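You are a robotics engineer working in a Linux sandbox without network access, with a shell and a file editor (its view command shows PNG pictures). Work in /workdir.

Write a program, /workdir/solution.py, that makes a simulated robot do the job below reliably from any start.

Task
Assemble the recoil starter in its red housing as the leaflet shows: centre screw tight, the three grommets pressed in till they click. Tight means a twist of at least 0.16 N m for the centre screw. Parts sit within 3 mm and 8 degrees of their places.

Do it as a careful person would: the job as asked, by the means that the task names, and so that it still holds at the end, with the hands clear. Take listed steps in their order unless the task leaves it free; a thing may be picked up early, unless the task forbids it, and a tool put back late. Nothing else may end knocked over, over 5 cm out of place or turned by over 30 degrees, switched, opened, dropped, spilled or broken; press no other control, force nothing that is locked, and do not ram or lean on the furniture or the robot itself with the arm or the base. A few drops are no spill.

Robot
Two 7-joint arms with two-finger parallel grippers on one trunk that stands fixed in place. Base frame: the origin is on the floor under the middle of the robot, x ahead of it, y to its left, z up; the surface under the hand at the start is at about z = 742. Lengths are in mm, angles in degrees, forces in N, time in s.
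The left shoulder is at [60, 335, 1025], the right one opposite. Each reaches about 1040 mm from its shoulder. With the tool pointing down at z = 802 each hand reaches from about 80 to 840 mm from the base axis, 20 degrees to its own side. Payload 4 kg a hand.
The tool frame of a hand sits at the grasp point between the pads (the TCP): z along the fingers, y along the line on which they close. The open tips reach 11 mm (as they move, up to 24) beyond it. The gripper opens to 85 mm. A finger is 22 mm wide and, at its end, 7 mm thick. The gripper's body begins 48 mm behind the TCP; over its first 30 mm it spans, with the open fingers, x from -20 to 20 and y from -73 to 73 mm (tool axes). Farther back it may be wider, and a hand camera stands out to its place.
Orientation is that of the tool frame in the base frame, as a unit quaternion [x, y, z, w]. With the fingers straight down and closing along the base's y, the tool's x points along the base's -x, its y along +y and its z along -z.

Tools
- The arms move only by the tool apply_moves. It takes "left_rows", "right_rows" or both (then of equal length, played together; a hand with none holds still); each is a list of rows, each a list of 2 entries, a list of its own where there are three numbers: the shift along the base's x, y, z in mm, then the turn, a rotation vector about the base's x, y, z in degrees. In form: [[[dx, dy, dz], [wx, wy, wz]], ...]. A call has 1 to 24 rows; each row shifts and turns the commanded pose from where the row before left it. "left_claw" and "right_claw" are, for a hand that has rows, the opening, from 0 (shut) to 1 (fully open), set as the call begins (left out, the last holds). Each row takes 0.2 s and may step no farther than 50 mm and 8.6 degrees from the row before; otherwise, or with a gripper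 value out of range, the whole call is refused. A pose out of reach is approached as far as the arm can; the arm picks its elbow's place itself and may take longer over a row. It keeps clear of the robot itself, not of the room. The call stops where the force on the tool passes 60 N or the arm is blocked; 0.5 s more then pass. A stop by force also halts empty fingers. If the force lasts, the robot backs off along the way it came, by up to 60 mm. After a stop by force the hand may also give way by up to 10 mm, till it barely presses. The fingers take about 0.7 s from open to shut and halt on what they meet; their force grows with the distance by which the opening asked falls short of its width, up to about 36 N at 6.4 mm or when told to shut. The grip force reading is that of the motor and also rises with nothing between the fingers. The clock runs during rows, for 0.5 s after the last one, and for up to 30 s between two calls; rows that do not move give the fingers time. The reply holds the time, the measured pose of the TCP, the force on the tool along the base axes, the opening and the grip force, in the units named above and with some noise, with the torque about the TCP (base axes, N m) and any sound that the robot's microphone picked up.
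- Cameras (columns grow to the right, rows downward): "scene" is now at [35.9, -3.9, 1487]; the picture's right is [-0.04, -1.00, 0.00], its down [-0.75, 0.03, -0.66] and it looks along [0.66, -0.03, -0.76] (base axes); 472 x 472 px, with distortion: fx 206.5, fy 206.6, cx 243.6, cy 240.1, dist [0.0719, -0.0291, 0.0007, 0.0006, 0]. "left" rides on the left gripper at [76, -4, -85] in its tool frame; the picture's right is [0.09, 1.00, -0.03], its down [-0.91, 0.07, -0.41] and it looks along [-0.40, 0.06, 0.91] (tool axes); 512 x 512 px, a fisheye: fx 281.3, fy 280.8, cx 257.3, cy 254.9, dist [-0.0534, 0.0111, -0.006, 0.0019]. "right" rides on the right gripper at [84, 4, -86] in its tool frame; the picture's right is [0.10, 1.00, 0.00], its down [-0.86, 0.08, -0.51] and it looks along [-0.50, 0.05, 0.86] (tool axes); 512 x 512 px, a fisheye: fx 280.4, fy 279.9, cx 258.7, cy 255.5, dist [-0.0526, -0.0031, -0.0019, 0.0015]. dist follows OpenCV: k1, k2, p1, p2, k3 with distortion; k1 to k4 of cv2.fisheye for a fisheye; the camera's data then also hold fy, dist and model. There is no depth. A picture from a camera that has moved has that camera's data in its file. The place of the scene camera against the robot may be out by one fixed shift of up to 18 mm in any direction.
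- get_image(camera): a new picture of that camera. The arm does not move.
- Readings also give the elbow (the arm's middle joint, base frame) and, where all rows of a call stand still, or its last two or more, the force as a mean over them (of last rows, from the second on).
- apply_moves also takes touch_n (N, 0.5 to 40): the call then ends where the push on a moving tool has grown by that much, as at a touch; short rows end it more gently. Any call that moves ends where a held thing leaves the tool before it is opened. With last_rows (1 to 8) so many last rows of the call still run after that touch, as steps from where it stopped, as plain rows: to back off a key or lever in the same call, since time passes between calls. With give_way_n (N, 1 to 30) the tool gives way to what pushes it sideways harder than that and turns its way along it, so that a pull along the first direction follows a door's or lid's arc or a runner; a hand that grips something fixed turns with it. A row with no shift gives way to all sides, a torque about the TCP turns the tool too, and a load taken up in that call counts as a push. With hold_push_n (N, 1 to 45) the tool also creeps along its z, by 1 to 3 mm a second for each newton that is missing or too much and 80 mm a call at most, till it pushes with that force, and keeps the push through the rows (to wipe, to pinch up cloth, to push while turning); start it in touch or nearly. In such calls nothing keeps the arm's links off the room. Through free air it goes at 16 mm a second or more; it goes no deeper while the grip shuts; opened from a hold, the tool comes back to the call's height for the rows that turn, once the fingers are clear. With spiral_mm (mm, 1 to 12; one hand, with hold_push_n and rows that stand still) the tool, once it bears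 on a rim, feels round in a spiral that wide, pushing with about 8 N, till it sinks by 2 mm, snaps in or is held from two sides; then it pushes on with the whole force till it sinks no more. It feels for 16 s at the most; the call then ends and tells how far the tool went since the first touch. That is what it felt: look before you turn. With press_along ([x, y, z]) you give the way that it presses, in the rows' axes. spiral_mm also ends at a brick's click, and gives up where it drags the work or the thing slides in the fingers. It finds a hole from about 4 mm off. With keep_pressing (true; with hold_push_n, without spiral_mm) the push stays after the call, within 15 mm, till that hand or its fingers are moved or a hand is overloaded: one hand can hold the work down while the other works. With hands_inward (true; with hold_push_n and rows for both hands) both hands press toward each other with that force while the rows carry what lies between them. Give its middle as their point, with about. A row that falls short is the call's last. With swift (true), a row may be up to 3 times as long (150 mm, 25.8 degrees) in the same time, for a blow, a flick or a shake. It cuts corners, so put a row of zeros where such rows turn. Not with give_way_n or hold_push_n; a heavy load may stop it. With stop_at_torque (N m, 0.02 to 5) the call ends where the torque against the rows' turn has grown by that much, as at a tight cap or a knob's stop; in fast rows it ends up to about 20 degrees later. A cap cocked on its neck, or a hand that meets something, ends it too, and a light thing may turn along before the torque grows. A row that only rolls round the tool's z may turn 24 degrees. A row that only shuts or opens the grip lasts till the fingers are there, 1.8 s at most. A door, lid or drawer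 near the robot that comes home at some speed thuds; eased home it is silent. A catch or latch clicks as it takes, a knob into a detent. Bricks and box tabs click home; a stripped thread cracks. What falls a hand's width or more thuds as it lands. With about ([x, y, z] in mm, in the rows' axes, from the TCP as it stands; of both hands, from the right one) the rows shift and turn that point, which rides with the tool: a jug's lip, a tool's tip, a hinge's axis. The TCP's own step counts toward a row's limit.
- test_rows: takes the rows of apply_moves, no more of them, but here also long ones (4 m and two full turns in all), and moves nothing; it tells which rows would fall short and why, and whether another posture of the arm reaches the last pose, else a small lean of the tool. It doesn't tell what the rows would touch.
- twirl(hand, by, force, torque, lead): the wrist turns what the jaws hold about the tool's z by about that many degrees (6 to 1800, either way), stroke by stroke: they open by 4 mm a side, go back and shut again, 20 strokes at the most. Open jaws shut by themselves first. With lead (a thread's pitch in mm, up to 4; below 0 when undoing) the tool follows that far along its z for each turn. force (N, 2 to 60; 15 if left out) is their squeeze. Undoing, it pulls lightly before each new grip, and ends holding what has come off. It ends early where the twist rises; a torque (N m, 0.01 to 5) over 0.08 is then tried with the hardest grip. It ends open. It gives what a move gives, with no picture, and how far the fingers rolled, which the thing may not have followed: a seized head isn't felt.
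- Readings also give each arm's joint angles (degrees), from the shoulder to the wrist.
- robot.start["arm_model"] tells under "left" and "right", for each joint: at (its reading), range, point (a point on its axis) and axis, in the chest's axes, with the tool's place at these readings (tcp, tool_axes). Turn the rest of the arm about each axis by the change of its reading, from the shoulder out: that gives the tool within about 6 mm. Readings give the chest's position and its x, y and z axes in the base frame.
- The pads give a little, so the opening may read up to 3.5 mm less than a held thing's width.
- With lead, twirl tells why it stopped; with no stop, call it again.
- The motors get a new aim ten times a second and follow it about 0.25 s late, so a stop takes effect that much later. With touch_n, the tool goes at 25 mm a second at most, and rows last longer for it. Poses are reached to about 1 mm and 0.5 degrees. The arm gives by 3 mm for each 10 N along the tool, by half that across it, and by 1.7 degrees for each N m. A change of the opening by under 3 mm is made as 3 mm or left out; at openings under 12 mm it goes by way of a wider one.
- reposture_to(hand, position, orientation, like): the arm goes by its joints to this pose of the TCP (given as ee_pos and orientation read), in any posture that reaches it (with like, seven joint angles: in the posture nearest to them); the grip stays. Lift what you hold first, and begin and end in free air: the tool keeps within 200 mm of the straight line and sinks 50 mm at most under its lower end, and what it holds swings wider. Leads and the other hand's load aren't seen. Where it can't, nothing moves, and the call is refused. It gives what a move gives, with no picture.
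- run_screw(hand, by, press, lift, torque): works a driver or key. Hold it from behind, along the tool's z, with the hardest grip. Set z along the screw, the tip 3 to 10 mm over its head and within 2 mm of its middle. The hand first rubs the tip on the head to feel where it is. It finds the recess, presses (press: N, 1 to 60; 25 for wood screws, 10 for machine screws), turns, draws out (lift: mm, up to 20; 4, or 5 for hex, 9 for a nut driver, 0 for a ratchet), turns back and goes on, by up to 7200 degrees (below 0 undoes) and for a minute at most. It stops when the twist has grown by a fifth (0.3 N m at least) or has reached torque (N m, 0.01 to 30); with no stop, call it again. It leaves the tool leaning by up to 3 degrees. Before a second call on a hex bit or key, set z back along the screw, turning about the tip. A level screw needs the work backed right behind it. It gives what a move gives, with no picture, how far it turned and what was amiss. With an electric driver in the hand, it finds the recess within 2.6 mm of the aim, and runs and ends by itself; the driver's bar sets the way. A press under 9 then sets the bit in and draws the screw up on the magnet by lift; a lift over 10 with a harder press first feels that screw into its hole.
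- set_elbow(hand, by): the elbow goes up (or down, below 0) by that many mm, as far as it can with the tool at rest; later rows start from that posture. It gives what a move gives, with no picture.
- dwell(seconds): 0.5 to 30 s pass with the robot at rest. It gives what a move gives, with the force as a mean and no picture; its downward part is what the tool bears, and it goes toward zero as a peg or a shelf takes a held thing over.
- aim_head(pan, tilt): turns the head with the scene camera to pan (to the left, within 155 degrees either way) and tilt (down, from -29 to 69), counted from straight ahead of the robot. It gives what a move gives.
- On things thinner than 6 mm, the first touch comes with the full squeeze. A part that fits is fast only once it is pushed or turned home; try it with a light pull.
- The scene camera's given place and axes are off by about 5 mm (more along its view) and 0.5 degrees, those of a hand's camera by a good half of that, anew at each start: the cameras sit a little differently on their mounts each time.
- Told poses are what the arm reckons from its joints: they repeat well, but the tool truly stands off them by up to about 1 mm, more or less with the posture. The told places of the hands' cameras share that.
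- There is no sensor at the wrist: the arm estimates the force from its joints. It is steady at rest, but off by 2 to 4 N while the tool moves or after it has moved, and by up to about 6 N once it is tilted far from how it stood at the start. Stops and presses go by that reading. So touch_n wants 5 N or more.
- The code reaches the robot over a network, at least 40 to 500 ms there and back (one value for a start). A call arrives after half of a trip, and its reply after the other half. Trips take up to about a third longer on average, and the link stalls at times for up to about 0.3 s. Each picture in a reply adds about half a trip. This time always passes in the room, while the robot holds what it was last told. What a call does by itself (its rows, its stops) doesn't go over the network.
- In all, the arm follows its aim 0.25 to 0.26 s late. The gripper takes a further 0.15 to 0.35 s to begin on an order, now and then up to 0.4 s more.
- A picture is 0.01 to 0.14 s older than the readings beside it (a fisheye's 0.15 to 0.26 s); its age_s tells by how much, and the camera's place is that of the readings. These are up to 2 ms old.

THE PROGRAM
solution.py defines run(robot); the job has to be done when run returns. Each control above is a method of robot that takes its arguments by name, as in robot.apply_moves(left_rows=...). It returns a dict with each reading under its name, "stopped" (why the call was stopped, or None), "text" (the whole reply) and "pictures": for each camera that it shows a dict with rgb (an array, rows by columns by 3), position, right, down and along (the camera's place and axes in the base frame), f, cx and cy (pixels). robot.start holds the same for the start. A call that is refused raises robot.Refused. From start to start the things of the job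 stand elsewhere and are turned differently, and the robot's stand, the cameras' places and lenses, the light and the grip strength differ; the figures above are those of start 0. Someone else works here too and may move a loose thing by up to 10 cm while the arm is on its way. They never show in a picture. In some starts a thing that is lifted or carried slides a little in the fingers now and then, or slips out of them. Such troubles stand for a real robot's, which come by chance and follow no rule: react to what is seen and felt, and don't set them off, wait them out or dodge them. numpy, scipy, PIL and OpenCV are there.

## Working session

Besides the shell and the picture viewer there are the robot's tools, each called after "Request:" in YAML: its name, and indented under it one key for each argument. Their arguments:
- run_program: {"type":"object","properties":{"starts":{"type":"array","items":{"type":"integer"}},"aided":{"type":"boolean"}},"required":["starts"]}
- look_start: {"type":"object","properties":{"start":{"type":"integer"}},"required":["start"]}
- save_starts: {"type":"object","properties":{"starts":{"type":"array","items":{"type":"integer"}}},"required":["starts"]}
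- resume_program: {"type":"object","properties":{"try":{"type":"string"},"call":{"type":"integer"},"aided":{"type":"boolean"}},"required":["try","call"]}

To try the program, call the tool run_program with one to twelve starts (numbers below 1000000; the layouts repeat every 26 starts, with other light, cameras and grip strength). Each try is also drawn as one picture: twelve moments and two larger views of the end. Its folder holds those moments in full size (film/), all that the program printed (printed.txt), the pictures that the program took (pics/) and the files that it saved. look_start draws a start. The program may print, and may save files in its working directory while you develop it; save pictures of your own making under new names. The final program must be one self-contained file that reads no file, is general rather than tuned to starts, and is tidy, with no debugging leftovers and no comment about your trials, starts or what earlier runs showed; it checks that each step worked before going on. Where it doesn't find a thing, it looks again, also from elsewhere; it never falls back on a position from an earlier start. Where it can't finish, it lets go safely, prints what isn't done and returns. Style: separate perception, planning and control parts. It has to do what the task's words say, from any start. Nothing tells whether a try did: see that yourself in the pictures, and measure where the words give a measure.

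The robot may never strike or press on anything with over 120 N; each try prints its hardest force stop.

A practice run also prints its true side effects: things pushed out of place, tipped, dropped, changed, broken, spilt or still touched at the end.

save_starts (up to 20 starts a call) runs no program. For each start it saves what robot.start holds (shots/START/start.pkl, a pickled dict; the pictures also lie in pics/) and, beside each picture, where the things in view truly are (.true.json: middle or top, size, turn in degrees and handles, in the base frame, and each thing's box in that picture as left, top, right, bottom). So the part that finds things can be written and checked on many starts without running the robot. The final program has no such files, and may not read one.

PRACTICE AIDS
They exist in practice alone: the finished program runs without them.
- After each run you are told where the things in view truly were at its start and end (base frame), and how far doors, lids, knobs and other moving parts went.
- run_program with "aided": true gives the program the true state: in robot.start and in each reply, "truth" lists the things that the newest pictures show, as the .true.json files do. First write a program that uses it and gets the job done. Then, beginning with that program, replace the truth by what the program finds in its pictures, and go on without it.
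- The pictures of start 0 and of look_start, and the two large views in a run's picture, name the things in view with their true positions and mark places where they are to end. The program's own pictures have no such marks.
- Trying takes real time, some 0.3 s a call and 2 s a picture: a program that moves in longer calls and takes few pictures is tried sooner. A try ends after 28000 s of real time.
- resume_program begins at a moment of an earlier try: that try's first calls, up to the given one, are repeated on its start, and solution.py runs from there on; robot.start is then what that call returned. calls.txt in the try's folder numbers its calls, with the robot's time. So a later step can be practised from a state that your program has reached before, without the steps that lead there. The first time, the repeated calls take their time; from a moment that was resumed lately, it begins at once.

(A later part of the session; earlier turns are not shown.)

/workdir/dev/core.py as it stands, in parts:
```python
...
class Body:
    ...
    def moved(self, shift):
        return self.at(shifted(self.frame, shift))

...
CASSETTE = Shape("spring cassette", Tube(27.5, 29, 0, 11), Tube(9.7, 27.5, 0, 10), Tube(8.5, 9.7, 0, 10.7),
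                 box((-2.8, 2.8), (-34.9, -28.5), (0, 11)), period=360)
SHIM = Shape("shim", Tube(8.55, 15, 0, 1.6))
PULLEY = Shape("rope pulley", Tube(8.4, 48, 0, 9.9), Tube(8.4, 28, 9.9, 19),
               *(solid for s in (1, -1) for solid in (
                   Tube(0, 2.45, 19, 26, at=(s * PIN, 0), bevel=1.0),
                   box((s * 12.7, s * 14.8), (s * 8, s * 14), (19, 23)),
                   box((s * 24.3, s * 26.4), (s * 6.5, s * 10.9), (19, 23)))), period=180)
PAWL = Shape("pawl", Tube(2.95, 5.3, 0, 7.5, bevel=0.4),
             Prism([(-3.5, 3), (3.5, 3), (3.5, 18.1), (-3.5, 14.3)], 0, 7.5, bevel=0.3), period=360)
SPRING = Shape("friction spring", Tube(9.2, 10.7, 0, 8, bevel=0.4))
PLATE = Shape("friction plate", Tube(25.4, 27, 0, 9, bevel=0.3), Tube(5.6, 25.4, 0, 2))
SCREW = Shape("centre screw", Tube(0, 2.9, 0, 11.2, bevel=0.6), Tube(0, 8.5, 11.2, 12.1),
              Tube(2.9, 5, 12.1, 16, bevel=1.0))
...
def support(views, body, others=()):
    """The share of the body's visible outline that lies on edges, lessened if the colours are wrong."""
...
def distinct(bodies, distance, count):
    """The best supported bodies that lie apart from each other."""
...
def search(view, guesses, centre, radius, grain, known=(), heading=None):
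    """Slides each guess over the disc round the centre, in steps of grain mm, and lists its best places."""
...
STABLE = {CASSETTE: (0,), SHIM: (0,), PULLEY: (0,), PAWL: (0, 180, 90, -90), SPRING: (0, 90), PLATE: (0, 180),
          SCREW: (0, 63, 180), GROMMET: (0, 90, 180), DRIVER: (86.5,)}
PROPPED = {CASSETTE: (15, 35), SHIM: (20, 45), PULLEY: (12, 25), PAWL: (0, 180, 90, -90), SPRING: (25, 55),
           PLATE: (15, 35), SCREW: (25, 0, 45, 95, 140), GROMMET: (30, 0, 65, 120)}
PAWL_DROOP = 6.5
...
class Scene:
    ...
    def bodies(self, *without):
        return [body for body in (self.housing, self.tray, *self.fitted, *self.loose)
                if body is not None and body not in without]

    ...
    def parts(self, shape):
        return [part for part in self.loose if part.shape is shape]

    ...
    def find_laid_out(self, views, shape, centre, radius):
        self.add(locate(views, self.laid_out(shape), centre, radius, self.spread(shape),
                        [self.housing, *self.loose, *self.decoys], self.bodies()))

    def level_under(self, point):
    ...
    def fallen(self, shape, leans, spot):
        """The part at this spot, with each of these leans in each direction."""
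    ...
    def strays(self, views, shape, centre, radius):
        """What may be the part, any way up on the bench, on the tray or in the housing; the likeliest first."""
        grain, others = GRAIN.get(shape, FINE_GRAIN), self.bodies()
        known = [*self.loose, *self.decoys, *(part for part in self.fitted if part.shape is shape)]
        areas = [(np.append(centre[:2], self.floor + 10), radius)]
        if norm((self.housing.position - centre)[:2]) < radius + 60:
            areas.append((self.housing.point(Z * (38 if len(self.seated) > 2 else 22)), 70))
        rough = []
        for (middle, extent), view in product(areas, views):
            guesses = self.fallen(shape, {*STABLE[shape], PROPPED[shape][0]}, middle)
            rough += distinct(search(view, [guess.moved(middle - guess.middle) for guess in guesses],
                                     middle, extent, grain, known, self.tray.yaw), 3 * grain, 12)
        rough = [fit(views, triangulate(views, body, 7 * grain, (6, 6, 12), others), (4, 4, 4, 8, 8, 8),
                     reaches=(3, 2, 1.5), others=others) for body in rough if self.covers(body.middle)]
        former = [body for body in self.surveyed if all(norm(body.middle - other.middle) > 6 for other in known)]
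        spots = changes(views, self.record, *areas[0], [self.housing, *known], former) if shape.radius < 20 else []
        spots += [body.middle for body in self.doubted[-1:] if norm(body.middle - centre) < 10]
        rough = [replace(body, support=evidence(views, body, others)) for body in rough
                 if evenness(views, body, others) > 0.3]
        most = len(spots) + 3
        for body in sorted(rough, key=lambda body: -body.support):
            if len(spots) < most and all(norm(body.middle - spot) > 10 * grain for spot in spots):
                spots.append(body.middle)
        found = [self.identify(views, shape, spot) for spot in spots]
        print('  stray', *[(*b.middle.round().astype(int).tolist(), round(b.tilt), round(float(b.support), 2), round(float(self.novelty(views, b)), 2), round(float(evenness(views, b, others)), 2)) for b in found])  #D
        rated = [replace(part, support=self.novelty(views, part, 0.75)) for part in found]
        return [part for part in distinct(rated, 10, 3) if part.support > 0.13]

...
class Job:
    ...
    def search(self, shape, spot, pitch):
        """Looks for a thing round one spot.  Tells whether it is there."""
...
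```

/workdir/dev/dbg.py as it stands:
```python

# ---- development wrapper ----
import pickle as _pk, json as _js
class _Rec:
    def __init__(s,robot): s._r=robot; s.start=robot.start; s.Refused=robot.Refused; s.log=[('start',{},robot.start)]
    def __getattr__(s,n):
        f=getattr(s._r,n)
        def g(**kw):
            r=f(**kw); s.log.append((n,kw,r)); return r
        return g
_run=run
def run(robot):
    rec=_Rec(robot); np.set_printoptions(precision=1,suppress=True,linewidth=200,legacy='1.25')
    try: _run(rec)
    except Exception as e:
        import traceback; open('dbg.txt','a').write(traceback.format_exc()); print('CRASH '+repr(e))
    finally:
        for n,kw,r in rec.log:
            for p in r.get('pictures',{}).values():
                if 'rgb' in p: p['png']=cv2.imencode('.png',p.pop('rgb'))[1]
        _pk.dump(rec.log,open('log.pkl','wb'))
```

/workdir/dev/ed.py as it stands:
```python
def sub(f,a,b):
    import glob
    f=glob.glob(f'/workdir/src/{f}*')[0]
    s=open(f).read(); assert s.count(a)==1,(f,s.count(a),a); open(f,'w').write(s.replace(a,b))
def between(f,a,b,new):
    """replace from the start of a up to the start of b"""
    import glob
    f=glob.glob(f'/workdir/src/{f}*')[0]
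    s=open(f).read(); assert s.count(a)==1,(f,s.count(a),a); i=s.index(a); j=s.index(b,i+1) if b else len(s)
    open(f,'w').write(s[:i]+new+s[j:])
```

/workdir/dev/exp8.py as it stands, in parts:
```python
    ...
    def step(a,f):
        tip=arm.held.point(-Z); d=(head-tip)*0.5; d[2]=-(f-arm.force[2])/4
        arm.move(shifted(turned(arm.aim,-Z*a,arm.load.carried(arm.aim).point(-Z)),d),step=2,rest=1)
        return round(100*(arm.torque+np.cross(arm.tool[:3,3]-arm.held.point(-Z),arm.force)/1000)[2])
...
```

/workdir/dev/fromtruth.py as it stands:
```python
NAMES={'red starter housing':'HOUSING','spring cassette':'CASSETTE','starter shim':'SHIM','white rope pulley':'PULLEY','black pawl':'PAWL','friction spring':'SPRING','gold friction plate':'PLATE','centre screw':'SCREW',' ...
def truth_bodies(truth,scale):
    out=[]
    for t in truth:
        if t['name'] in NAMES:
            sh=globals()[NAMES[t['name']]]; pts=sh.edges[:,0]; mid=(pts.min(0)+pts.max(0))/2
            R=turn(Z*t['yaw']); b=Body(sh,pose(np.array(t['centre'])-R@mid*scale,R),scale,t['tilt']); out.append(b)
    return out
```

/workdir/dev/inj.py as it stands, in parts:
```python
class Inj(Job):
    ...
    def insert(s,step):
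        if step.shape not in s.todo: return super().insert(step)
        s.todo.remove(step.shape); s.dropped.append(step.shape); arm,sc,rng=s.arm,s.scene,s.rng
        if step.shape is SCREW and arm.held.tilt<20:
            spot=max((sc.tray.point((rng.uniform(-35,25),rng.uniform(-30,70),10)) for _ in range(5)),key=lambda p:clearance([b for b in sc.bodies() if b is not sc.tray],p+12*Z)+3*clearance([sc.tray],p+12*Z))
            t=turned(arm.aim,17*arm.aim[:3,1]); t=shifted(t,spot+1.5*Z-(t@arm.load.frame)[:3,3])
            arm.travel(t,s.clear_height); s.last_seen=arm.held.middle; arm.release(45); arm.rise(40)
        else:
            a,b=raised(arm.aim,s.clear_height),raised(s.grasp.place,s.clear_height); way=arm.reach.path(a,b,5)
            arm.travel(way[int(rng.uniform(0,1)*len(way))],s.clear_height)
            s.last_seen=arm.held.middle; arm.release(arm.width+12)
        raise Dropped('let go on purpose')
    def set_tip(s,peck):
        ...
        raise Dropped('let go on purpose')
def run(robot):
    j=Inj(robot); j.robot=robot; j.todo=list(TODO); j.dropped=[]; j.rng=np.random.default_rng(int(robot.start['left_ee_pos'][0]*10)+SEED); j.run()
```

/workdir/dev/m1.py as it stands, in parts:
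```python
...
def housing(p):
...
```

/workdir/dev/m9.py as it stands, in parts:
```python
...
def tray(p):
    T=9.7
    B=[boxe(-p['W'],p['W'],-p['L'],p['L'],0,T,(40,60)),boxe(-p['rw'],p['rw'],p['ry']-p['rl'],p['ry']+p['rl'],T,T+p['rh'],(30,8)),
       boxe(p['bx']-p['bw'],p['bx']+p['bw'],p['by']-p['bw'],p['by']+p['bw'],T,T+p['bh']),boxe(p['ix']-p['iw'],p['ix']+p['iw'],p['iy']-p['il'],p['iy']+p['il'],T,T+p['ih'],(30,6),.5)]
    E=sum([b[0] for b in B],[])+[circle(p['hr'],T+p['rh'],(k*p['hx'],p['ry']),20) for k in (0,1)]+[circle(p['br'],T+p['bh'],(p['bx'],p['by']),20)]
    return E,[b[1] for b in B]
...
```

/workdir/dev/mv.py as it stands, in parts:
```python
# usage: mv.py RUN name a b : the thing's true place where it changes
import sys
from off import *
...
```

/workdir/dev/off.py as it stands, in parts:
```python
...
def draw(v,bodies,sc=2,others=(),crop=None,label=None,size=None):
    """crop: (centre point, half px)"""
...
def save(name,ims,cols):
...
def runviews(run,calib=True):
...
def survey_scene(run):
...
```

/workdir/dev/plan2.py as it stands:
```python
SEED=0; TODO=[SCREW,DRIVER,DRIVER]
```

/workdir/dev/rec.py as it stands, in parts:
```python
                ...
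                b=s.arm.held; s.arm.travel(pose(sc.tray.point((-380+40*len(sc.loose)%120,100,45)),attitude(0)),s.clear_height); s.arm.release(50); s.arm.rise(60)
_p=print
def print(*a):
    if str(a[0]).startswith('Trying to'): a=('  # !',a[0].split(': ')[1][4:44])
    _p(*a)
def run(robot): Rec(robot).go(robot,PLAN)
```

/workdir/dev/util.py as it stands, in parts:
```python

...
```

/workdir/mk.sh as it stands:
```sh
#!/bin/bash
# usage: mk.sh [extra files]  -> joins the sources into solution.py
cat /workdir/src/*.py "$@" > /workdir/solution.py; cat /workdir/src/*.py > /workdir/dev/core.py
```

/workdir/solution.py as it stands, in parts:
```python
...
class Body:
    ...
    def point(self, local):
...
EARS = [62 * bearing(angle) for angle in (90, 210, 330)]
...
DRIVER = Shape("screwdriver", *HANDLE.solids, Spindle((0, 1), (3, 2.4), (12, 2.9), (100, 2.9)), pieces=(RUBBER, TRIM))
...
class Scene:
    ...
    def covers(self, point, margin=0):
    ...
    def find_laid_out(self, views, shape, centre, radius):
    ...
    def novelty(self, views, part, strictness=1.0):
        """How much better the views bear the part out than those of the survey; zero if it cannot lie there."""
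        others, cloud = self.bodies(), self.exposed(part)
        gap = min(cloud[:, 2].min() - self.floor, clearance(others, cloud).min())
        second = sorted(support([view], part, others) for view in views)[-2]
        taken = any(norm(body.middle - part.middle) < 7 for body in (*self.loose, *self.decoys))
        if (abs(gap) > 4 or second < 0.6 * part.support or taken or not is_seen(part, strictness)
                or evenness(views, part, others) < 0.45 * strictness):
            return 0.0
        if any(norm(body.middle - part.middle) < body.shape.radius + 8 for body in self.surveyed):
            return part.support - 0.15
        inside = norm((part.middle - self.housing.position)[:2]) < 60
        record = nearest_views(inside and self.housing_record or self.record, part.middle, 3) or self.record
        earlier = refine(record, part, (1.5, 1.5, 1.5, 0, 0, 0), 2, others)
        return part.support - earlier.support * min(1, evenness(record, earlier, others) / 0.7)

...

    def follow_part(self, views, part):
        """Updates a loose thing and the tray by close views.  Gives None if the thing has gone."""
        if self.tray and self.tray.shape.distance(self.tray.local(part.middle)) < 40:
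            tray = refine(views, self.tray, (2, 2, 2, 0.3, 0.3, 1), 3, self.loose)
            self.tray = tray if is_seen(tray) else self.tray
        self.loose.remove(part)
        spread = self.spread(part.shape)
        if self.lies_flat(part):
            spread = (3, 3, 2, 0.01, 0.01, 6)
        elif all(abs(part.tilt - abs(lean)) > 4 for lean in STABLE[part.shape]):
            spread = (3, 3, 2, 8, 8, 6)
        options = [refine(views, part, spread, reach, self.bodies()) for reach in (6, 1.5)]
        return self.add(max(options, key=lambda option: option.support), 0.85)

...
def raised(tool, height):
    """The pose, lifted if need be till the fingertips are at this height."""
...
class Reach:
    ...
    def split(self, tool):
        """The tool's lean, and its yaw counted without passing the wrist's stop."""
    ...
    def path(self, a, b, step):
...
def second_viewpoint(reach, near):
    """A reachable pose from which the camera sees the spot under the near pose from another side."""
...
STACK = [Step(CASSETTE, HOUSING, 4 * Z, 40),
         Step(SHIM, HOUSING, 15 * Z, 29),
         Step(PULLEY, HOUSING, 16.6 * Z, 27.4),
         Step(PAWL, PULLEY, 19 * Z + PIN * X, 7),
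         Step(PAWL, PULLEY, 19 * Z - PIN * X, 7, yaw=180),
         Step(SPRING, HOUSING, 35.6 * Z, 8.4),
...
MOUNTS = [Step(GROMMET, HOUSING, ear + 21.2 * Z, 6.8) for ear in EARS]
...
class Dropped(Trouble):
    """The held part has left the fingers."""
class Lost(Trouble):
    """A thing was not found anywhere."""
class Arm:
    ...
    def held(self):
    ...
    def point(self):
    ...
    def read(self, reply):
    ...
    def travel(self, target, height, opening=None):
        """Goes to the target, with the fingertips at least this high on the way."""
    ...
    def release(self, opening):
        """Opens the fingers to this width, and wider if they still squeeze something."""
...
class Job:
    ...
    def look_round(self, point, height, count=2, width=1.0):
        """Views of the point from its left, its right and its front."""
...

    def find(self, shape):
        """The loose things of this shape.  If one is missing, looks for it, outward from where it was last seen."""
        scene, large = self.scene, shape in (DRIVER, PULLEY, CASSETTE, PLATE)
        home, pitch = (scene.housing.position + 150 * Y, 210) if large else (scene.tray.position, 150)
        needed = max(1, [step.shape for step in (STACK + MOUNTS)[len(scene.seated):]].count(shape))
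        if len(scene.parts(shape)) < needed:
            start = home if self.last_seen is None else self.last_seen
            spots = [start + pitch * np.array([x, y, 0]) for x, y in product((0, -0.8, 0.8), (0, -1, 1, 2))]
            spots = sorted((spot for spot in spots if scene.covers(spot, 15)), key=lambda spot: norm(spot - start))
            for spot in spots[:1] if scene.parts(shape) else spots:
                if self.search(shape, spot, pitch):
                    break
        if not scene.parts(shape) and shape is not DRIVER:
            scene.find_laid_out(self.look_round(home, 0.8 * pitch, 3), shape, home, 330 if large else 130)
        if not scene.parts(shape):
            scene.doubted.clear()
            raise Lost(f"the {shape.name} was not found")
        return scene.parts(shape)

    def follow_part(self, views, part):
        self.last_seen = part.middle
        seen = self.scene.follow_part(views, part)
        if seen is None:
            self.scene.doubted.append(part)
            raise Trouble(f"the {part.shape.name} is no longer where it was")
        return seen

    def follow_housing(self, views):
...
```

Request:
run_program:
  starts: [37,26,28,61]
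  aided: true

```text
start 37: the program ran to its end; ended at 559 s after 268 calls; force stops 0; side effects: rs screw is still touched; picture: runs/038_start37/film.png
truly, at the start (base frame, mm): red starter housing middle [607.0, 2.0, 766.0], turned -87.0 degrees; spring cassette middle [539.0, 158.0, 748.0], turned -65.0 degrees; starter shim middle [619.0, -122.0, 760.0], turned -88.0 degrees; white rope pulley middle [709.0, 184.0, 756.0], turned -126.0 degrees; black pawl middle [674.0, -90.0, 757.0], turned 16.0 degrees; black pawl middle [649.0, -94.0, 757.0], turned -3.0 degrees; friction spring middle [668.0, -151.0, 757.0], turned -104.0 degrees; gold friction plate middle [582.0, 299.0, 747.0], turned -75.0 degrees; centre screw middle [683.0, -157.0, 761.0], turned -92.0 degrees; rubber grommet middle [526.0, -103.0, 761.0], turned -87.0 degrees; rubber grommet middle [565.0, -132.0, 762.0], turned -74.0 degrees; rubber grommet middle [534.0, -189.0, 762.0], turned -93.0 degrees; orange ring nut middle [579.0, -362.0, 753.0], turned -48.0 degrees; iron impeller middle [487.0, -464.0, 756.0], turned -39.0 degrees; new filter middle [551.0, 433.0, 768.0], turned -89.0 degrees; red neck ring middle [624.0, -477.0, 746.0]
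truly, at the end (base frame, mm): red starter housing middle [607.0, 2.0, 766.0], turned -87.0 degrees; white rope pulley middle [599.0, 1.0, 773.0], turned -85.0 degrees; black pawl middle [607.0, -18.0, 783.0], turned -84.0 degrees; gold friction plate middle [599.0, 1.0, 792.0], turned -131.0 degrees; centre screw middle [683.0, -156.0, 781.0], turned -92.0 degrees; rubber grommet middle [526.0, -103.0, 761.0], turned -87.0 degrees; rubber grommet middle [565.0, -132.0, 762.0], turned -74.0 degrees; rubber grommet middle [534.0, -189.0, 762.0], turned -93.0 degrees; cross screwdriver middle [772.0, -32.0, 758.0], turned -93.0 degrees; orange ring nut middle [579.0, -362.0, 753.0], turned -48.0 degrees; new filter middle [551.0, 433.0, 768.0], turned -89.0 degrees; grey hose tail middle [778.0, -419.0, 765.0], turned -124.0 degrees; red neck ring middle [624.0, -477.0, 746.0]; recoil starter leaflet middle [918.0, 96.0, 872.0], turned -91.0 degrees; iron impeller middle [487.0, -464.0, 756.0], turned -39.0 degrees; scrap tray middle [729.0, 430.0, 758.0], turned -103.0 degrees
CRASH TypeError("turned() missing 1 required positional argument: 'pivot'")

start 26: the program ran to its end; ended at 480 s after 271 calls; force stops 0; side effects: rs screw is still touched; picture: runs/038_start26/film.png
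truly, at the start (base frame, mm): red starter housing middle [659.0, 16.0, 765.0], turned -87.0 degrees; spring cassette middle [525.0, 104.0, 748.0], turned -54.0 degrees; starter shim middle [629.0, -131.0, 758.0], turned -102.0 degrees; white rope pulley middle [697.0, 169.0, 755.0], turned -102.0 degrees; black pawl middle [710.0, -136.0, 756.0], turned -3.0 degrees; black pawl middle [673.0, -134.0, 756.0], turned 10.0 degrees; friction spring middle [615.0, -186.0, 756.0], turned -74.0 degrees; gold friction plate middle [526.0, 281.0, 747.0], turned -88.0 degrees; centre screw middle [708.0, -164.0, 760.0], turned -84.0 degrees; rubber grommet middle [558.0, -101.0, 761.0], turned -96.0 degrees; rubber grommet middle [535.0, -151.0, 761.0], turned -94.0 degrees; rubber grommet middle [550.0, -177.0, 761.0], turned -96.0 degrees; cross screwdriver middle [777.0, 30.0, 758.0], turned -113.0 degrees; scrap tray middle [772.0, 374.0, 756.0], turned -146.0 degrees; new filter middle [558.0, 516.0, 768.0], turned -61.0 degrees; orange ring nut middle [625.0, -392.0, 753.0], turned -39.0 degrees
truly, at the end (base frame, mm): red starter housing middle [659.0, 16.0, 765.0], turned -87.0 degrees; white rope pulley middle [652.0, 15.0, 772.0], turned -85.0 degrees; black pawl middle [644.0, 34.0, 782.0], turned 94.0 degrees; gold friction plate middle [652.0, 15.0, 791.0], turned -145.0 degrees; centre screw middle [708.0, -164.0, 781.0], turned -84.0 degrees; rubber grommet middle [558.0, -101.0, 761.0], turned -96.0 degrees; rubber grommet middle [535.0, -151.0, 761.0], turned -94.0 degrees; rubber grommet middle [550.0, -177.0, 761.0], turned -96.0 degrees; cross screwdriver middle [777.0, 30.0, 758.0], turned -113.0 degrees; grey hose tail middle [726.0, -405.0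, 765.0], turned -90.0 degrees; orange ring nut middle [625.0, -392.0, 753.0], turned -39.0 degrees; recoil starter leaflet middle [945.0, 8.0, 869.0], turned -93.0 degrees; new filter middle [558.0, 516.0, 768.0], turned -61.0 degrees; red neck ring middle [615.0, -465.0, 745.0]; iron impeller middle [529.0, -487.0, 755.0], turned -116.0 degrees; blue pump casing middle [664.0, -586.0, 776.0], turned -96.0 degrees
CRASH TypeError("turned() missing 1 required positional argument: 'pivot'")

start 28: the program ran to its end; ended at 706 s after 305 calls; force stops 0; side effects: none; picture: runs/038_start28/film.png
truly, at the start (base frame, mm): red starter housing middle [578.0, -19.0, 760.0], turned -71.0 degrees; spring cassette middle [466.0, 165.0, 743.0], turned -63.0 degrees; starter shim middle [598.0, -140.0, 756.0], turned -94.0 degrees; white rope pulley middle [645.0, 183.0, 750.0], turned -89.0 degrees; black pawl middle [663.0, -120.0, 751.0], turned 7.0 degrees; black pawl middle [634.0, -118.0, 751.0], turned -4.0 degrees; friction spring middle [578.0, -185.0, 751.0], turned -103.0 degrees; gold friction plate middle [474.0, 255.0, 742.0], turned -79.0 degrees; centre screw middle [640.0, -213.0, 755.0], turned -77.0 degrees; rubber grommet middle [526.0, -118.0, 756.0], turned -94.0 degrees; rubber grommet middle [503.0, -138.0, 755.0], turned -100.0 degrees; rubber grommet middle [494.0, -198.0, 755.0], turned -76.0 degrees; orange ring nut middle [531.0, -347.0, 748.0], turned -38.0 degrees; iron impeller middle [478.0, -498.0, 750.0], turned -72.0 degrees; red neck ring middle [568.0, -478.0, 741.0]; grey hose tail middle [678.0, -474.0, 759.0], turned -140.0 degrees
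truly, at the end (base frame, mm): red starter housing middle [578.0, -19.0, 760.0], turned -71.0 degrees; spring cassette middle [633.0, 1.0, 766.0], turned -72.0 degrees; starter shim middle [598.0, -140.0, 756.0], turned -94.0 degrees; white rope pulley middle [645.0, 183.0, 750.0], turned -89.0 degrees; black pawl middle [663.0, -120.0, 751.0], turned 7.0 degrees; black pawl middle [634.0, -118.0, 751.0], turned -4.0 degrees; friction spring middle [578.0, -185.0, 751.0], turned -103.0 degrees; gold friction plate middle [474.0, 255.0, 742.0], turned -79.0 degrees; centre screw middle [640.0, -213.0, 755.0], turned -77.0 degrees; rubber grommet middle [526.0, -118.0, 756.0], turned -94.0 degrees; rubber grommet middle [503.0, -138.0, 755.0], turned -100.0 degrees; rubber grommet middle [494.0, -198.0, 755.0], turned -76.0 degrees; orange ring nut middle [531.0, -347.0, 748.0], turned -38.0 degrees; iron impeller middle [478.0, -498.0, 750.0], turned -72.0 degrees; new filter middle [607.0, 427.0, 764.0], turned -48.0 degrees; red neck ring middle [568.0, -478.0, 741.0]
Trying to fit the spring cassette: the spring cassette slipped out of the fingers.
Trying to fit the spring cassette: the spring cassette was not found.
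Trying to fit the spring cassette: the spring cassette was not found.
Trying to fit the spring cassette: the spring cassette was not found.
Not done: fit the spring cassette, fit the shim, fit the rope pulley, fit the pawl, fit the pawl, fit the fric

start 61: the program ran to its end; ended at 1189 s after 469 calls; force stops 0; side effects: rs screw is still touched; picture: runs/038_start61/film.png
truly, at the start (base frame, mm): red starter housing middle [613.0, 41.0, 770.0], turned -89.0 degrees; spring cassette middle [493.0, 175.0, 753.0], turned -37.0 degrees; starter shim middle [624.0, -88.0, 763.0], turned -81.0 degrees; white rope pulley middle [665.0, 212.0, 760.0], turned -116.0 degrees; black pawl middle [696.0, -63.0, 761.0], turned 3.0 degrees; black pawl middle [636.0, -123.0, 761.0], turned 142.0 degrees; friction spring middle [652.0, -53.0, 761.0], turned -96.0 degrees; gold friction plate middle [569.0, 344.0, 752.0], turned -75.0 degrees; centre screw middle [700.0, -129.0, 769.0], turned -88.0 degrees; rubber grommet middle [535.0, -56.0, 765.0], turned -75.0 degrees; rubber grommet middle [538.0, -87.0, 765.0], turned -94.0 degrees; rubber grommet middle [544.0, -146.0, 766.0], turned -89.0 degrees; orange ring nut middle [625.0, -309.0, 759.0], turned -68.0 degrees; iron impeller middle [514.0, -416.0, 761.0], turned -119.0 degrees; red neck ring middle [629.0, -386.0, 751.0]; scrap tray middle [693.0, 441.0, 762.0], turned -110.0 degrees
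truly, at the end (base frame, mm): red starter housing middle [614.0, 41.0, 770.0], turned -89.0 degrees; white rope pulley middle [607.0, 40.0, 776.0], turned -88.0 degrees; black pawl middle [613.0, 22.0, 785.0], turned -88.0 degrees; gold friction plate middle [607.0, 40.0, 794.0], turned -164.0 degrees; centre screw middle [700.0, -129.0, 787.0], turned -84.0 degrees; rubber grommet middle [535.0, -56.0, 765.0], turned -75.0 degrees; rubber grommet middle [538.0, -87.0, 765.0], turned -94.0 degrees; rubber grommet middle [544.0, -146.0, 766.0], turned -89.0 degrees; orange ring nut middle [625.0, -309.0, 759.0], turned -68.0 degrees; red neck ring middle [629.0, -386.0, 751.0]; grey hose tail middle [784.0, -412.0, 770.0], turned -38.0 degrees; cross screwdriver middle [768.0, 162.0, 762.0], turned -88.0 degrees; new filter middle [539.0, 600.0, 776.0], turned -83.0 degrees; recoil starter leaflet middle [915.0, 142.0, 880.0], turned -91.0 degrees; iron impeller middle [514.0, -416.0, 761.0], turned -119.0 degrees; scrap tray middle [693.0, 441.0, 762.0], turned -110.0 degrees
Trying to fit the friction plate: the friction plate is no longer where it was.
Trying to fit the centre screw: the centre screw is no longer where it was.
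CRASH TypeError("turned() missing 1 required positional argument: 'pivot'")
```

```bash
cd /workdir && sed -i 's/t=turned(arm.aim,17\*arm.aim\[:3,1\]);/t=turned(arm.aim,17*arm.aim[:3,1],tips(arm.aim));/' dev/inj.py; ./py dev/mv.py 038_start28 cassette 0 60; sed -n '/== fit the spring cas/,$p' runs/038_start28/dbg.txt | head -18 | cut -c1-200; echo; sed -n '/== fit the centre/,$p' runs/038_start61/dbg.txt | grep -v "stray" | head -24 | cut -c1-100;  grep "see  screw" runs/038_start61/dbg.txt | head -1; cat > /tmp/a.py <<'E'
from off import *
V,log=runviews('038_start28')
ks=[k for k in V if k>38][:3]; print(ks)
ims=[draw(V[a],[],crop=((610,-10,765),130),size=420,label=str(a)) for a in ks]
sc,V,log,marks=survey_scene('038_start61')
k0=[k for n,k in marks if 'centre' in n][0]
ks=[k for k in V if k>k0][:3]; p=sc.parts(SCREW)[0]
ims+=[draw(V[a],[p],crop=(p.middle,45),size=420,others=sc.bodies(p),label=str(a)+' '+str(round(support([V[a]],p,sc.bodies(p)),2))) for a in ks]
save('/tmp/a.png',ims,3)
E
./py /tmp/a.py
```

```text
0 r [ 472. -269. 1046.] 0 0 85.2 [0. 0. 0.] (466, 165, 743, -63.0, 0) 
34 l [469. 167. 759.] 27 0 55.9 [ 1. -0. -3.] (467, 165, 764, -63.0, 0) 
35 l [636.   2. 820.] 19 0 55.9 [-0.  0. -3.] (634, 0, 825, -70.0, 0) 
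37 l [594. -13. 821.] 19 0 40.8 [ 1.  1. -0.] (633, 1, 766, -72.0, 58) 
== fit the spring cassette 22
  see ssette [468.5 166.5 737.5] 0 -63 0.84
  grasp left 2.0 [ 0. -0. 27.] [ 0. -0. 19.] [-0.  -0.   5.3] 9 False
  down False [-0.   0.2 -0.3]
  width -0.1
  in hand 0.87 0.87 [-0.2 -0.   0.2] [ 0.  -0.2  0. ]
  load [-0.1 -0.2  0.3] [0.1 0.  0.2] 0.87 55.9
Trying to fit the spring cassette: the spring cassette slipped out of the fingers.
== fit the spring cassette 40
  stray (526, 15, 744, 0, 0.1, 0.0, 0.24) (645, -5, 743, 0, 0.09, 0.0, 0.77) (640, 11, 740, 0, 0.08, 0.0, 0.81)
  stray (642, 1, 747, 0, 0.17, 0.0, 0.41) (616, 0, 743, 0, 0.1, 0.0, 0.47) (532, 18, 745, 0, 0.07, 0.0, 0.32)
  stray (636, 0, 748, 0, 0.15, 0.0, 0.85) (514, -52, 743, 0, 0.05, 0.0, 0.16) (530, -64, 743, 0, 0.11, 0.0, 0.31)
  stray (559, -75, 739, 0, 0.12, 0.0, 0.35) (581, -78, 742, 0, 0.12, 0.0, 0.51) (591, -75, 741, 0, 0.18, 0.0, 0.15)
  stray (625, 4, 737, 0, 0.2, 0.0, 0.52) (624, 4, 737, 0, 0.21, 0.0, 0.49) (632, -67, 748, 0, 0.14, 0.0, 0.3)
  stray
  stray
  stray
  stray

== fit the centre screw 258
  confirm [ 635.5 -199.2  754.1] 63 0.18 0.0 0.27
  confirm [577.4 -11.3 754.3] 63 0.17 0.0 0.78
  confirm [847.4  -8.  755. ] 63 0.24 0.0 0.42
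  confirm [664.1  40.8 771.6] 144 0.53 0.2 0.89
  see  screw [659.7  40.6 777.6] 144 166 0.53
  see  screw [658.   40.5 777.1] 142 165 0.2
Trying to fit the centre screw: the centre screw is no longer where it was.
== fit the centre screw 345
  confirm [574.9  -8.9 753.1] 63 0.18 0.0 0.29
  confirm [663.8  46.  754.9] 63 0.35 0.0 0.48
  confirm [ 699.8 -128.7  769.3] 0 0.62 0.13 0.97
  confirm [885.9 287.3 753.1] 63 0.29 0.0 0.4
  see  screw [ 700.3 -129.5  760.5] 2 0 0.58
  see  screw [ 700.  -128.8  760.6] 1 0 0.72
  grasp right 20.3 [ -0.  -0. -20.] [-0.  0. -9.] [ 0.   0.  12.9] 3 False
  down True [-0.   0.3 -2. ]
  width 0.2
  in hand 0.41 0.41 [-0.8  0.  -0. ] [-0.1 -7.5 -0.2]
  load [0.4 0.  0. ] [-0.  -0.1  0. ] 0.41 9.6
Traceback (most recent call last):
  File "solution.py", line 2358, in run
    try: _run(rec)
         ~~~~^^^^^
[42, 44, 46]Traceback (most recent call last):
  File "/tmp/a.py", line 7, in <module>
    ks=[k for k in V if k>k0][:3]; p=sc.parts(SCREW)[0]
                                     ~~~~~~~~~~~~~~~^^^
IndexError: list index out of range
```

View /tmp/a.png

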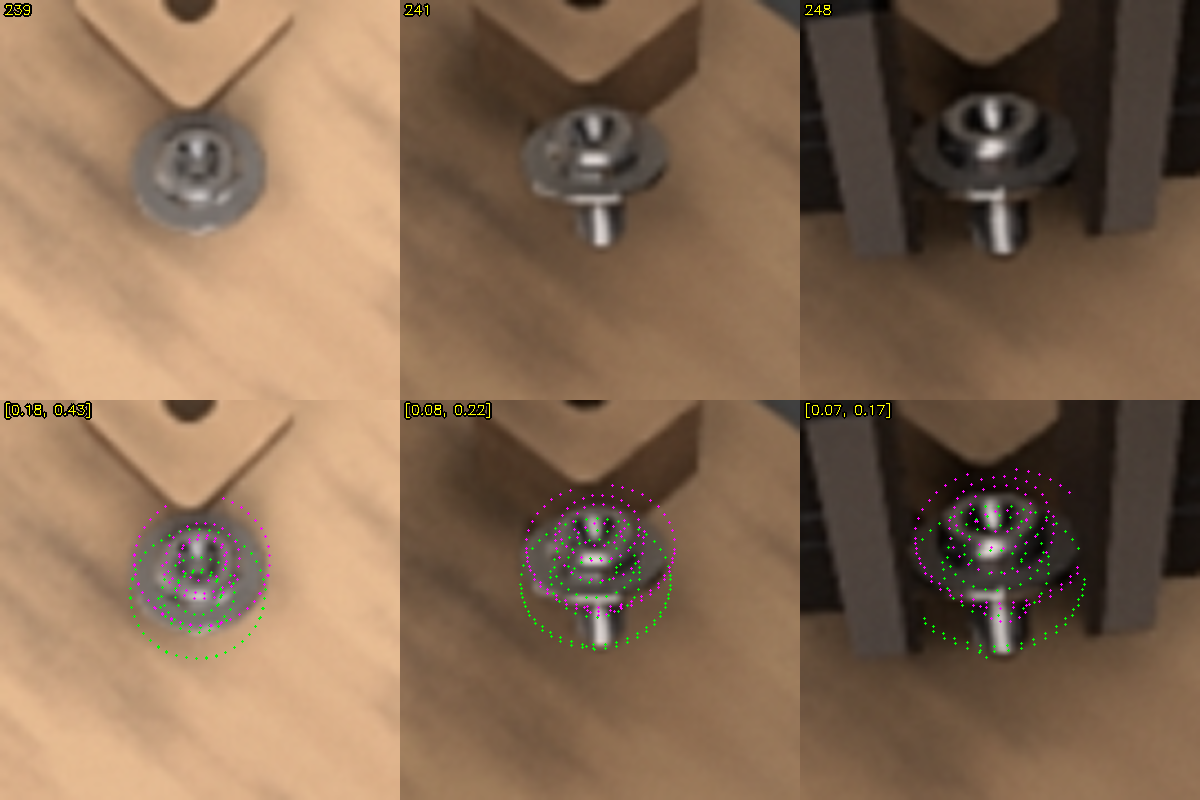

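```bash
cd /workdir && cat > /tmp/a.py <<'E'
from off import *
V,log=runviews('038_start28')
ks=[k for k in V if k>38][:6]; print(ks)
ims=[draw(V[a],[],crop=((610,-10,765),100),size=380,label=str(a)) for a in ks]
save('/tmp/a.png',ims,3)
print([t for t in V[ks[1]].truth if 'cassette' in t['name']])
E
./py /tmp/a.py; sed -n '/^EARS/,/^SPRING/p' src/10_geometry.py
```

```text
[42, 44, 46, 48, 50, 52]
[{'name': 'spring cassette', 'centre': [633.0, 1.0, 766.0], 'size': [56.0, 62.0, 11.0], 'yaw': -72.0, 'tilt': 58, 'foot_top_z': [735.0, 797.0]}]
EARS = [62 * bearing(angle) for angle in (90, 210, 330)]
PIN = 19.6
LIP = Shape("housing", Tube(51.9, 55, 26, 28))
LUGS = Shape("housing", *(Tube(4.4, 7.75, 20, 28, at=ear) for ear in EARS), period=120)
RIM = Shape("housing", Tube(51.9, 55, 0, 28), *LUGS.solids, period=120, pieces=(LIP,))
HOUSING = Shape("housing", *RIM.solids, Tube(0, 51.9, 0, 4), Tube(29.6, 32.8, 4, 8, gap=3.6),
                Tube(3.2, 8, 4, 44, bevel=0.8), Tube(3.2, 5.1, 44, 46, bevel=0.5), period=360, pieces=(LIP,))
CASSETTE = Shape("spring cassette", Tube(27.5, 29, 0, 11), Tube(9.7, 27.5, 0, 10), Tube(8.5, 9.7, 0, 10.7),
                 box((-2.8, 2.8), (-34.9, -28.5), (0, 11)), period=360)
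SHIM = Shape("shim", Tube(8.55, 15, 0, 1.6))
PULLEY = Shape("rope pulley", Tube(8.4, 48, 0, 9.9), Tube(8.4, 28, 9.9, 19),
               *(solid for s in (1, -1) for solid in (
                   Tube(0, 2.45, 19, 26, at=(s * PIN, 0), bevel=1.0),
                   box((s * 12.7, s * 14.8), (s * 8, s * 14), (19, 23)),
                   box((s * 24.3, s * 26.4), (s * 6.5, s * 10.9), (19, 23)))), period=180)
PAWL = Shape("pawl", Tube(2.95, 5.3, 0, 7.5, bevel=0.4),
             Prism([(-3.5, 3), (3.5, 3), (3.5, 18.1), (-3.5, 14.3)], 0, 7.5, bevel=0.3), period=360)
SPRING = Shape("friction spring", Tube(9.2, 10.7, 0, 8, bevel=0.4))
```

View /tmp/a.png

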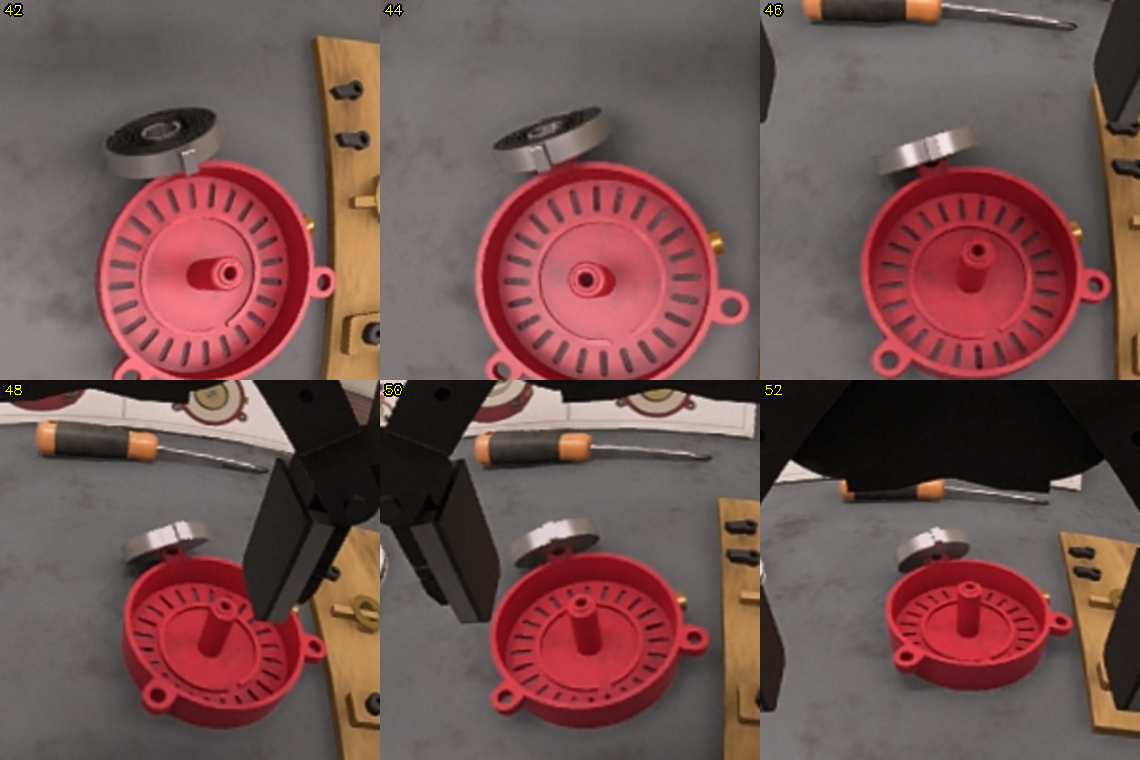

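```bash
cd /workdir && cat > /tmp/e.py <<'E'
from ed import *
sub('25','''PROPPED = {CASSETTE: (15, 35), SHIM: (20, 45), PULLEY: (12, 25), PAWL: (0, 180, 90, -90), SPRING: (25, 55),
           PLATE: (15, 35), SCREW''','''PROPPED = {CASSETTE: (18, 38, 60), SHIM: (20, 45, 68), PULLEY: (14, 30, 48), PAWL: (0, 180, 90, -90), SPRING: (25, 55),
           PLATE: (18, 38, 60), SCREW''')
sub('25','''            guesses = self.fallen(shape, {*STABLE[shape], PROPPED[shape][0]}, middle)
            rough += distinct(search(view, [guess.moved(middle - guess.middle) for guess in guesses],
                                     middle, extent, grain, known, self.tray.yaw), 3 * grain, 12)
''','''            guesses = [guess.moved(np.maximum(middle - guess.middle, 0)) for guess in self.fallen(shape, leans, middle)]
            rough += distinct(search(view, guesses, middle, extent, grain, known, self.tray.yaw), 3 * grain, 12)
''')
sub('25','''        rough = []
        for (middle''','''        rough, leans = [], {*STABLE[shape], *PROPPED[shape][:1 if shape.radius < 20 else None]}
        for (middle''')
sub('25','''                        [self.housing, *self.loose, *self.decoys], self.bodies()))
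''','''                        [self.housing, *self.loose, *self.decoys], self.bodies()), 0.8)
''')
E
./py /tmp/e.py; ./mk.sh dev/util.py dev/dbg.py; cat dev/st.py; time ./py dev/st.py "(('038_start28',42,CASSETTE,(633,1,766)),('038_start28',48,CASSETTE,(633,1,766)),('038_start28',54,CASSETTE,(633,1,766)))" 1
```

```text
from off import *
import core,copy
for run,k0,shape,near in eval(sys.argv[1]):
    sc,V,log,m=survey_scene(run); ks=[i for i in V if i>k0][:3]; vs=[V[i] for i in ks]; near=np.array(near,float)
    T=[t['centre'] for v in vs for t in v.truth if norm(t['centre']-near)>3]
    sc.loose=[b for b in sc.loose if b.shape.radius>20 or min(norm((b.cloud.min(0)+b.cloud.max(0))/2-c) for c in T)<6]
    t0=time.time(); core.print=lambda *a:print(str(a[1:]).replace(' ','').replace('0.','.')) if len(sys.argv)>2 else None
    S=sc.strays(vs,shape,near+(10,8,0),127); print(run,shape.name,[((b.middle-near).round().tolist(),round(b.tilt),round(float(b.support),2)) for b in S],round(time.time()-t0),flush=True)
((635,2,761,59,.59,.0,.44),(634,2,761,59,.58,.0,.42),(775,47,749,0,.25,.0,.57))
038_start28 spring cassette [([2.0, 1.0, -5.0], 59, 0.53)] 13
((634,1,762,59,.65,.6,.78),(634,1,762,59,.65,.6,.78),(612,-58,738,0,.07,.0,.54))
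038_start28 spring cassette [([1.0, -0.0, -4.0], 59, 0.6)] 13
((634,1,764,59,.6,.56,.9),(764,45,748,61,.46,.0,.6),(518,-8,743,0,.09,.0,.33))
038_start28 spring cassette [([1.0, 0.0, -2.0], 59, 0.56)] 14
real	1m54.455s
user	3m34.146s
sys	0m1.182s
```

```bash
cd /workdir && cat > /tmp/e.py <<'E'
from ed import *
sub('25','''        taken = any(norm(body.middle - part.middle) < 7 for body in (*self.loose, *self.decoys))
''','''        lookalikes = [*(body.middle for body in (*self.loose, *self.decoys)), *self.housing.point(EARS + 24 * Z)]
        taken = norm(lookalikes - part.middle, axis=1).min() < 7
''')
between('50','    def find(self, shape):','    def follow_part(','''    def find(self, shape):
        """The loose things of this shape.  If one is missing, looks for it, outward from where it was last seen."""
        scene, large = self.scene, shape in (DRIVER, PULLEY, CASSETTE, PLATE)
        home, pitch = (scene.housing.position + 150 * Y, 210) if large else (scene.tray.position, 150)
        needed = max(1, [step.shape for step in (STACK + MOUNTS)[len(scene.seated):]].count(shape))

        def search_layout():
            if shape is not DRIVER:
                scene.find_laid_out(self.look_round(home, 0.8 * pitch, 3), shape, home, 330 if large else 130)

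        if len(scene.parts(shape)) < needed and self.last_seen is None:
            search_layout()
        if len(scene.parts(shape)) < needed:
            start = home if self.last_seen is None else self.last_seen
            spots = [start + pitch * np.array([x, y, 0]) for x, y in product((0, -0.8, 0.8), (0, -1, 1, 2))]
            spots = sorted((spot for spot in spots if scene.covers(spot, 15)), key=lambda spot: norm(spot - start))
            for spot in spots[:1] if scene.parts(shape) else spots:
                if self.search(shape, spot, pitch):
                    break
        if not scene.parts(shape):
            search_layout()
        if not scene.parts(shape):
            scene.doubted.clear()
            raise Lost(f"the {shape.name} was not found")
        return scene.parts(shape)

''')
E
./py /tmp/e.py; python3 - <<'E'
s=open('/workdir/dev/inj.py').read()
a=s.index("            a,b=raised"); b=s.index("            s.last_seen=arm.held.middle; arm.release(arm.width+12)")
s=s[:a]+"""            a,b=raised(arm.aim,s.clear_height),raised(s.grasp.place,s.clear_height); m=second_viewpoint(arm.reach,b)
            way=arm.reach.path(a,m,8)+arm.reach.path(m,b,5); f=rng.uniform(0.15,1); print('  # drop',step.shape.name,round(f,2))
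            arm.travel(way[int(f*len(way))],s.clear_height)
"""+s[b:]
s=s.replace("if step.shape is SCREW and arm.held.tilt<20:","if step.shape is SCREW and s.dropped.count(SCREW)==1 and TOPPLE:")
s=s.replace("""        raise Dropped('let go on purpose')""","""        s.failures=-1; raise Dropped('let go on purpose')""")
s=s.replace("def run(robot):","""_p=print
def print(*a):
    if str(a[0]).startswith('Trying to'):
        if 'purpose' in a[0]: return
        a=('  # !',a[0].split(': ')[1][4:54])
    _p(*a)
def run(robot):""")
open('/workdir/dev/inj.py','w').write(s)
E
echo 'SEED=0; TOPPLE=1; TODO=[CASSETTE]*2+[PULLEY]*2+[PLATE]*2+[SCREW,DRIVER,DRIVER]' > dev/plan2.py; ./mk.sh dev/util.py dev/inj.py dev/plan2.py dev/dbg.py; python3 -m pyflakes solution.py 2>/dev/null | head; cat dev/util.py | head -20
```

```text
def extra(r): return [l for l in r['text'].split('\n') if not l.startswith(('left_','right_','left j','right j','time','chest','head'))]
def tr(r,*names): return [(t['name'][-7:],t['centre'],t['yaw'],t['tilt']) for t in r.get('truth',[]) if any(n in t['name'] for n in names)]
def final_views(job):
    if job.scene.housing is None: return
    arm=job.use(job.arms[0]); h=job.scene.housing
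    for a in (40,220):
        yaw=wrap(h.yaw+a+180-100)+100
        yaw=np.clip(yaw,-35,235)
        arm.travel(pose(h.position+(0,0,105),attitude(yaw)),job.clear_height,85); arm.look()
import builtins as _b
def print(*a):
    with open('dbg.txt','a') as f: _b.print(*a,file=f)
    if not str(a[0]).startswith(('  ','==')): _b.print(str(a[0])[:110])
```

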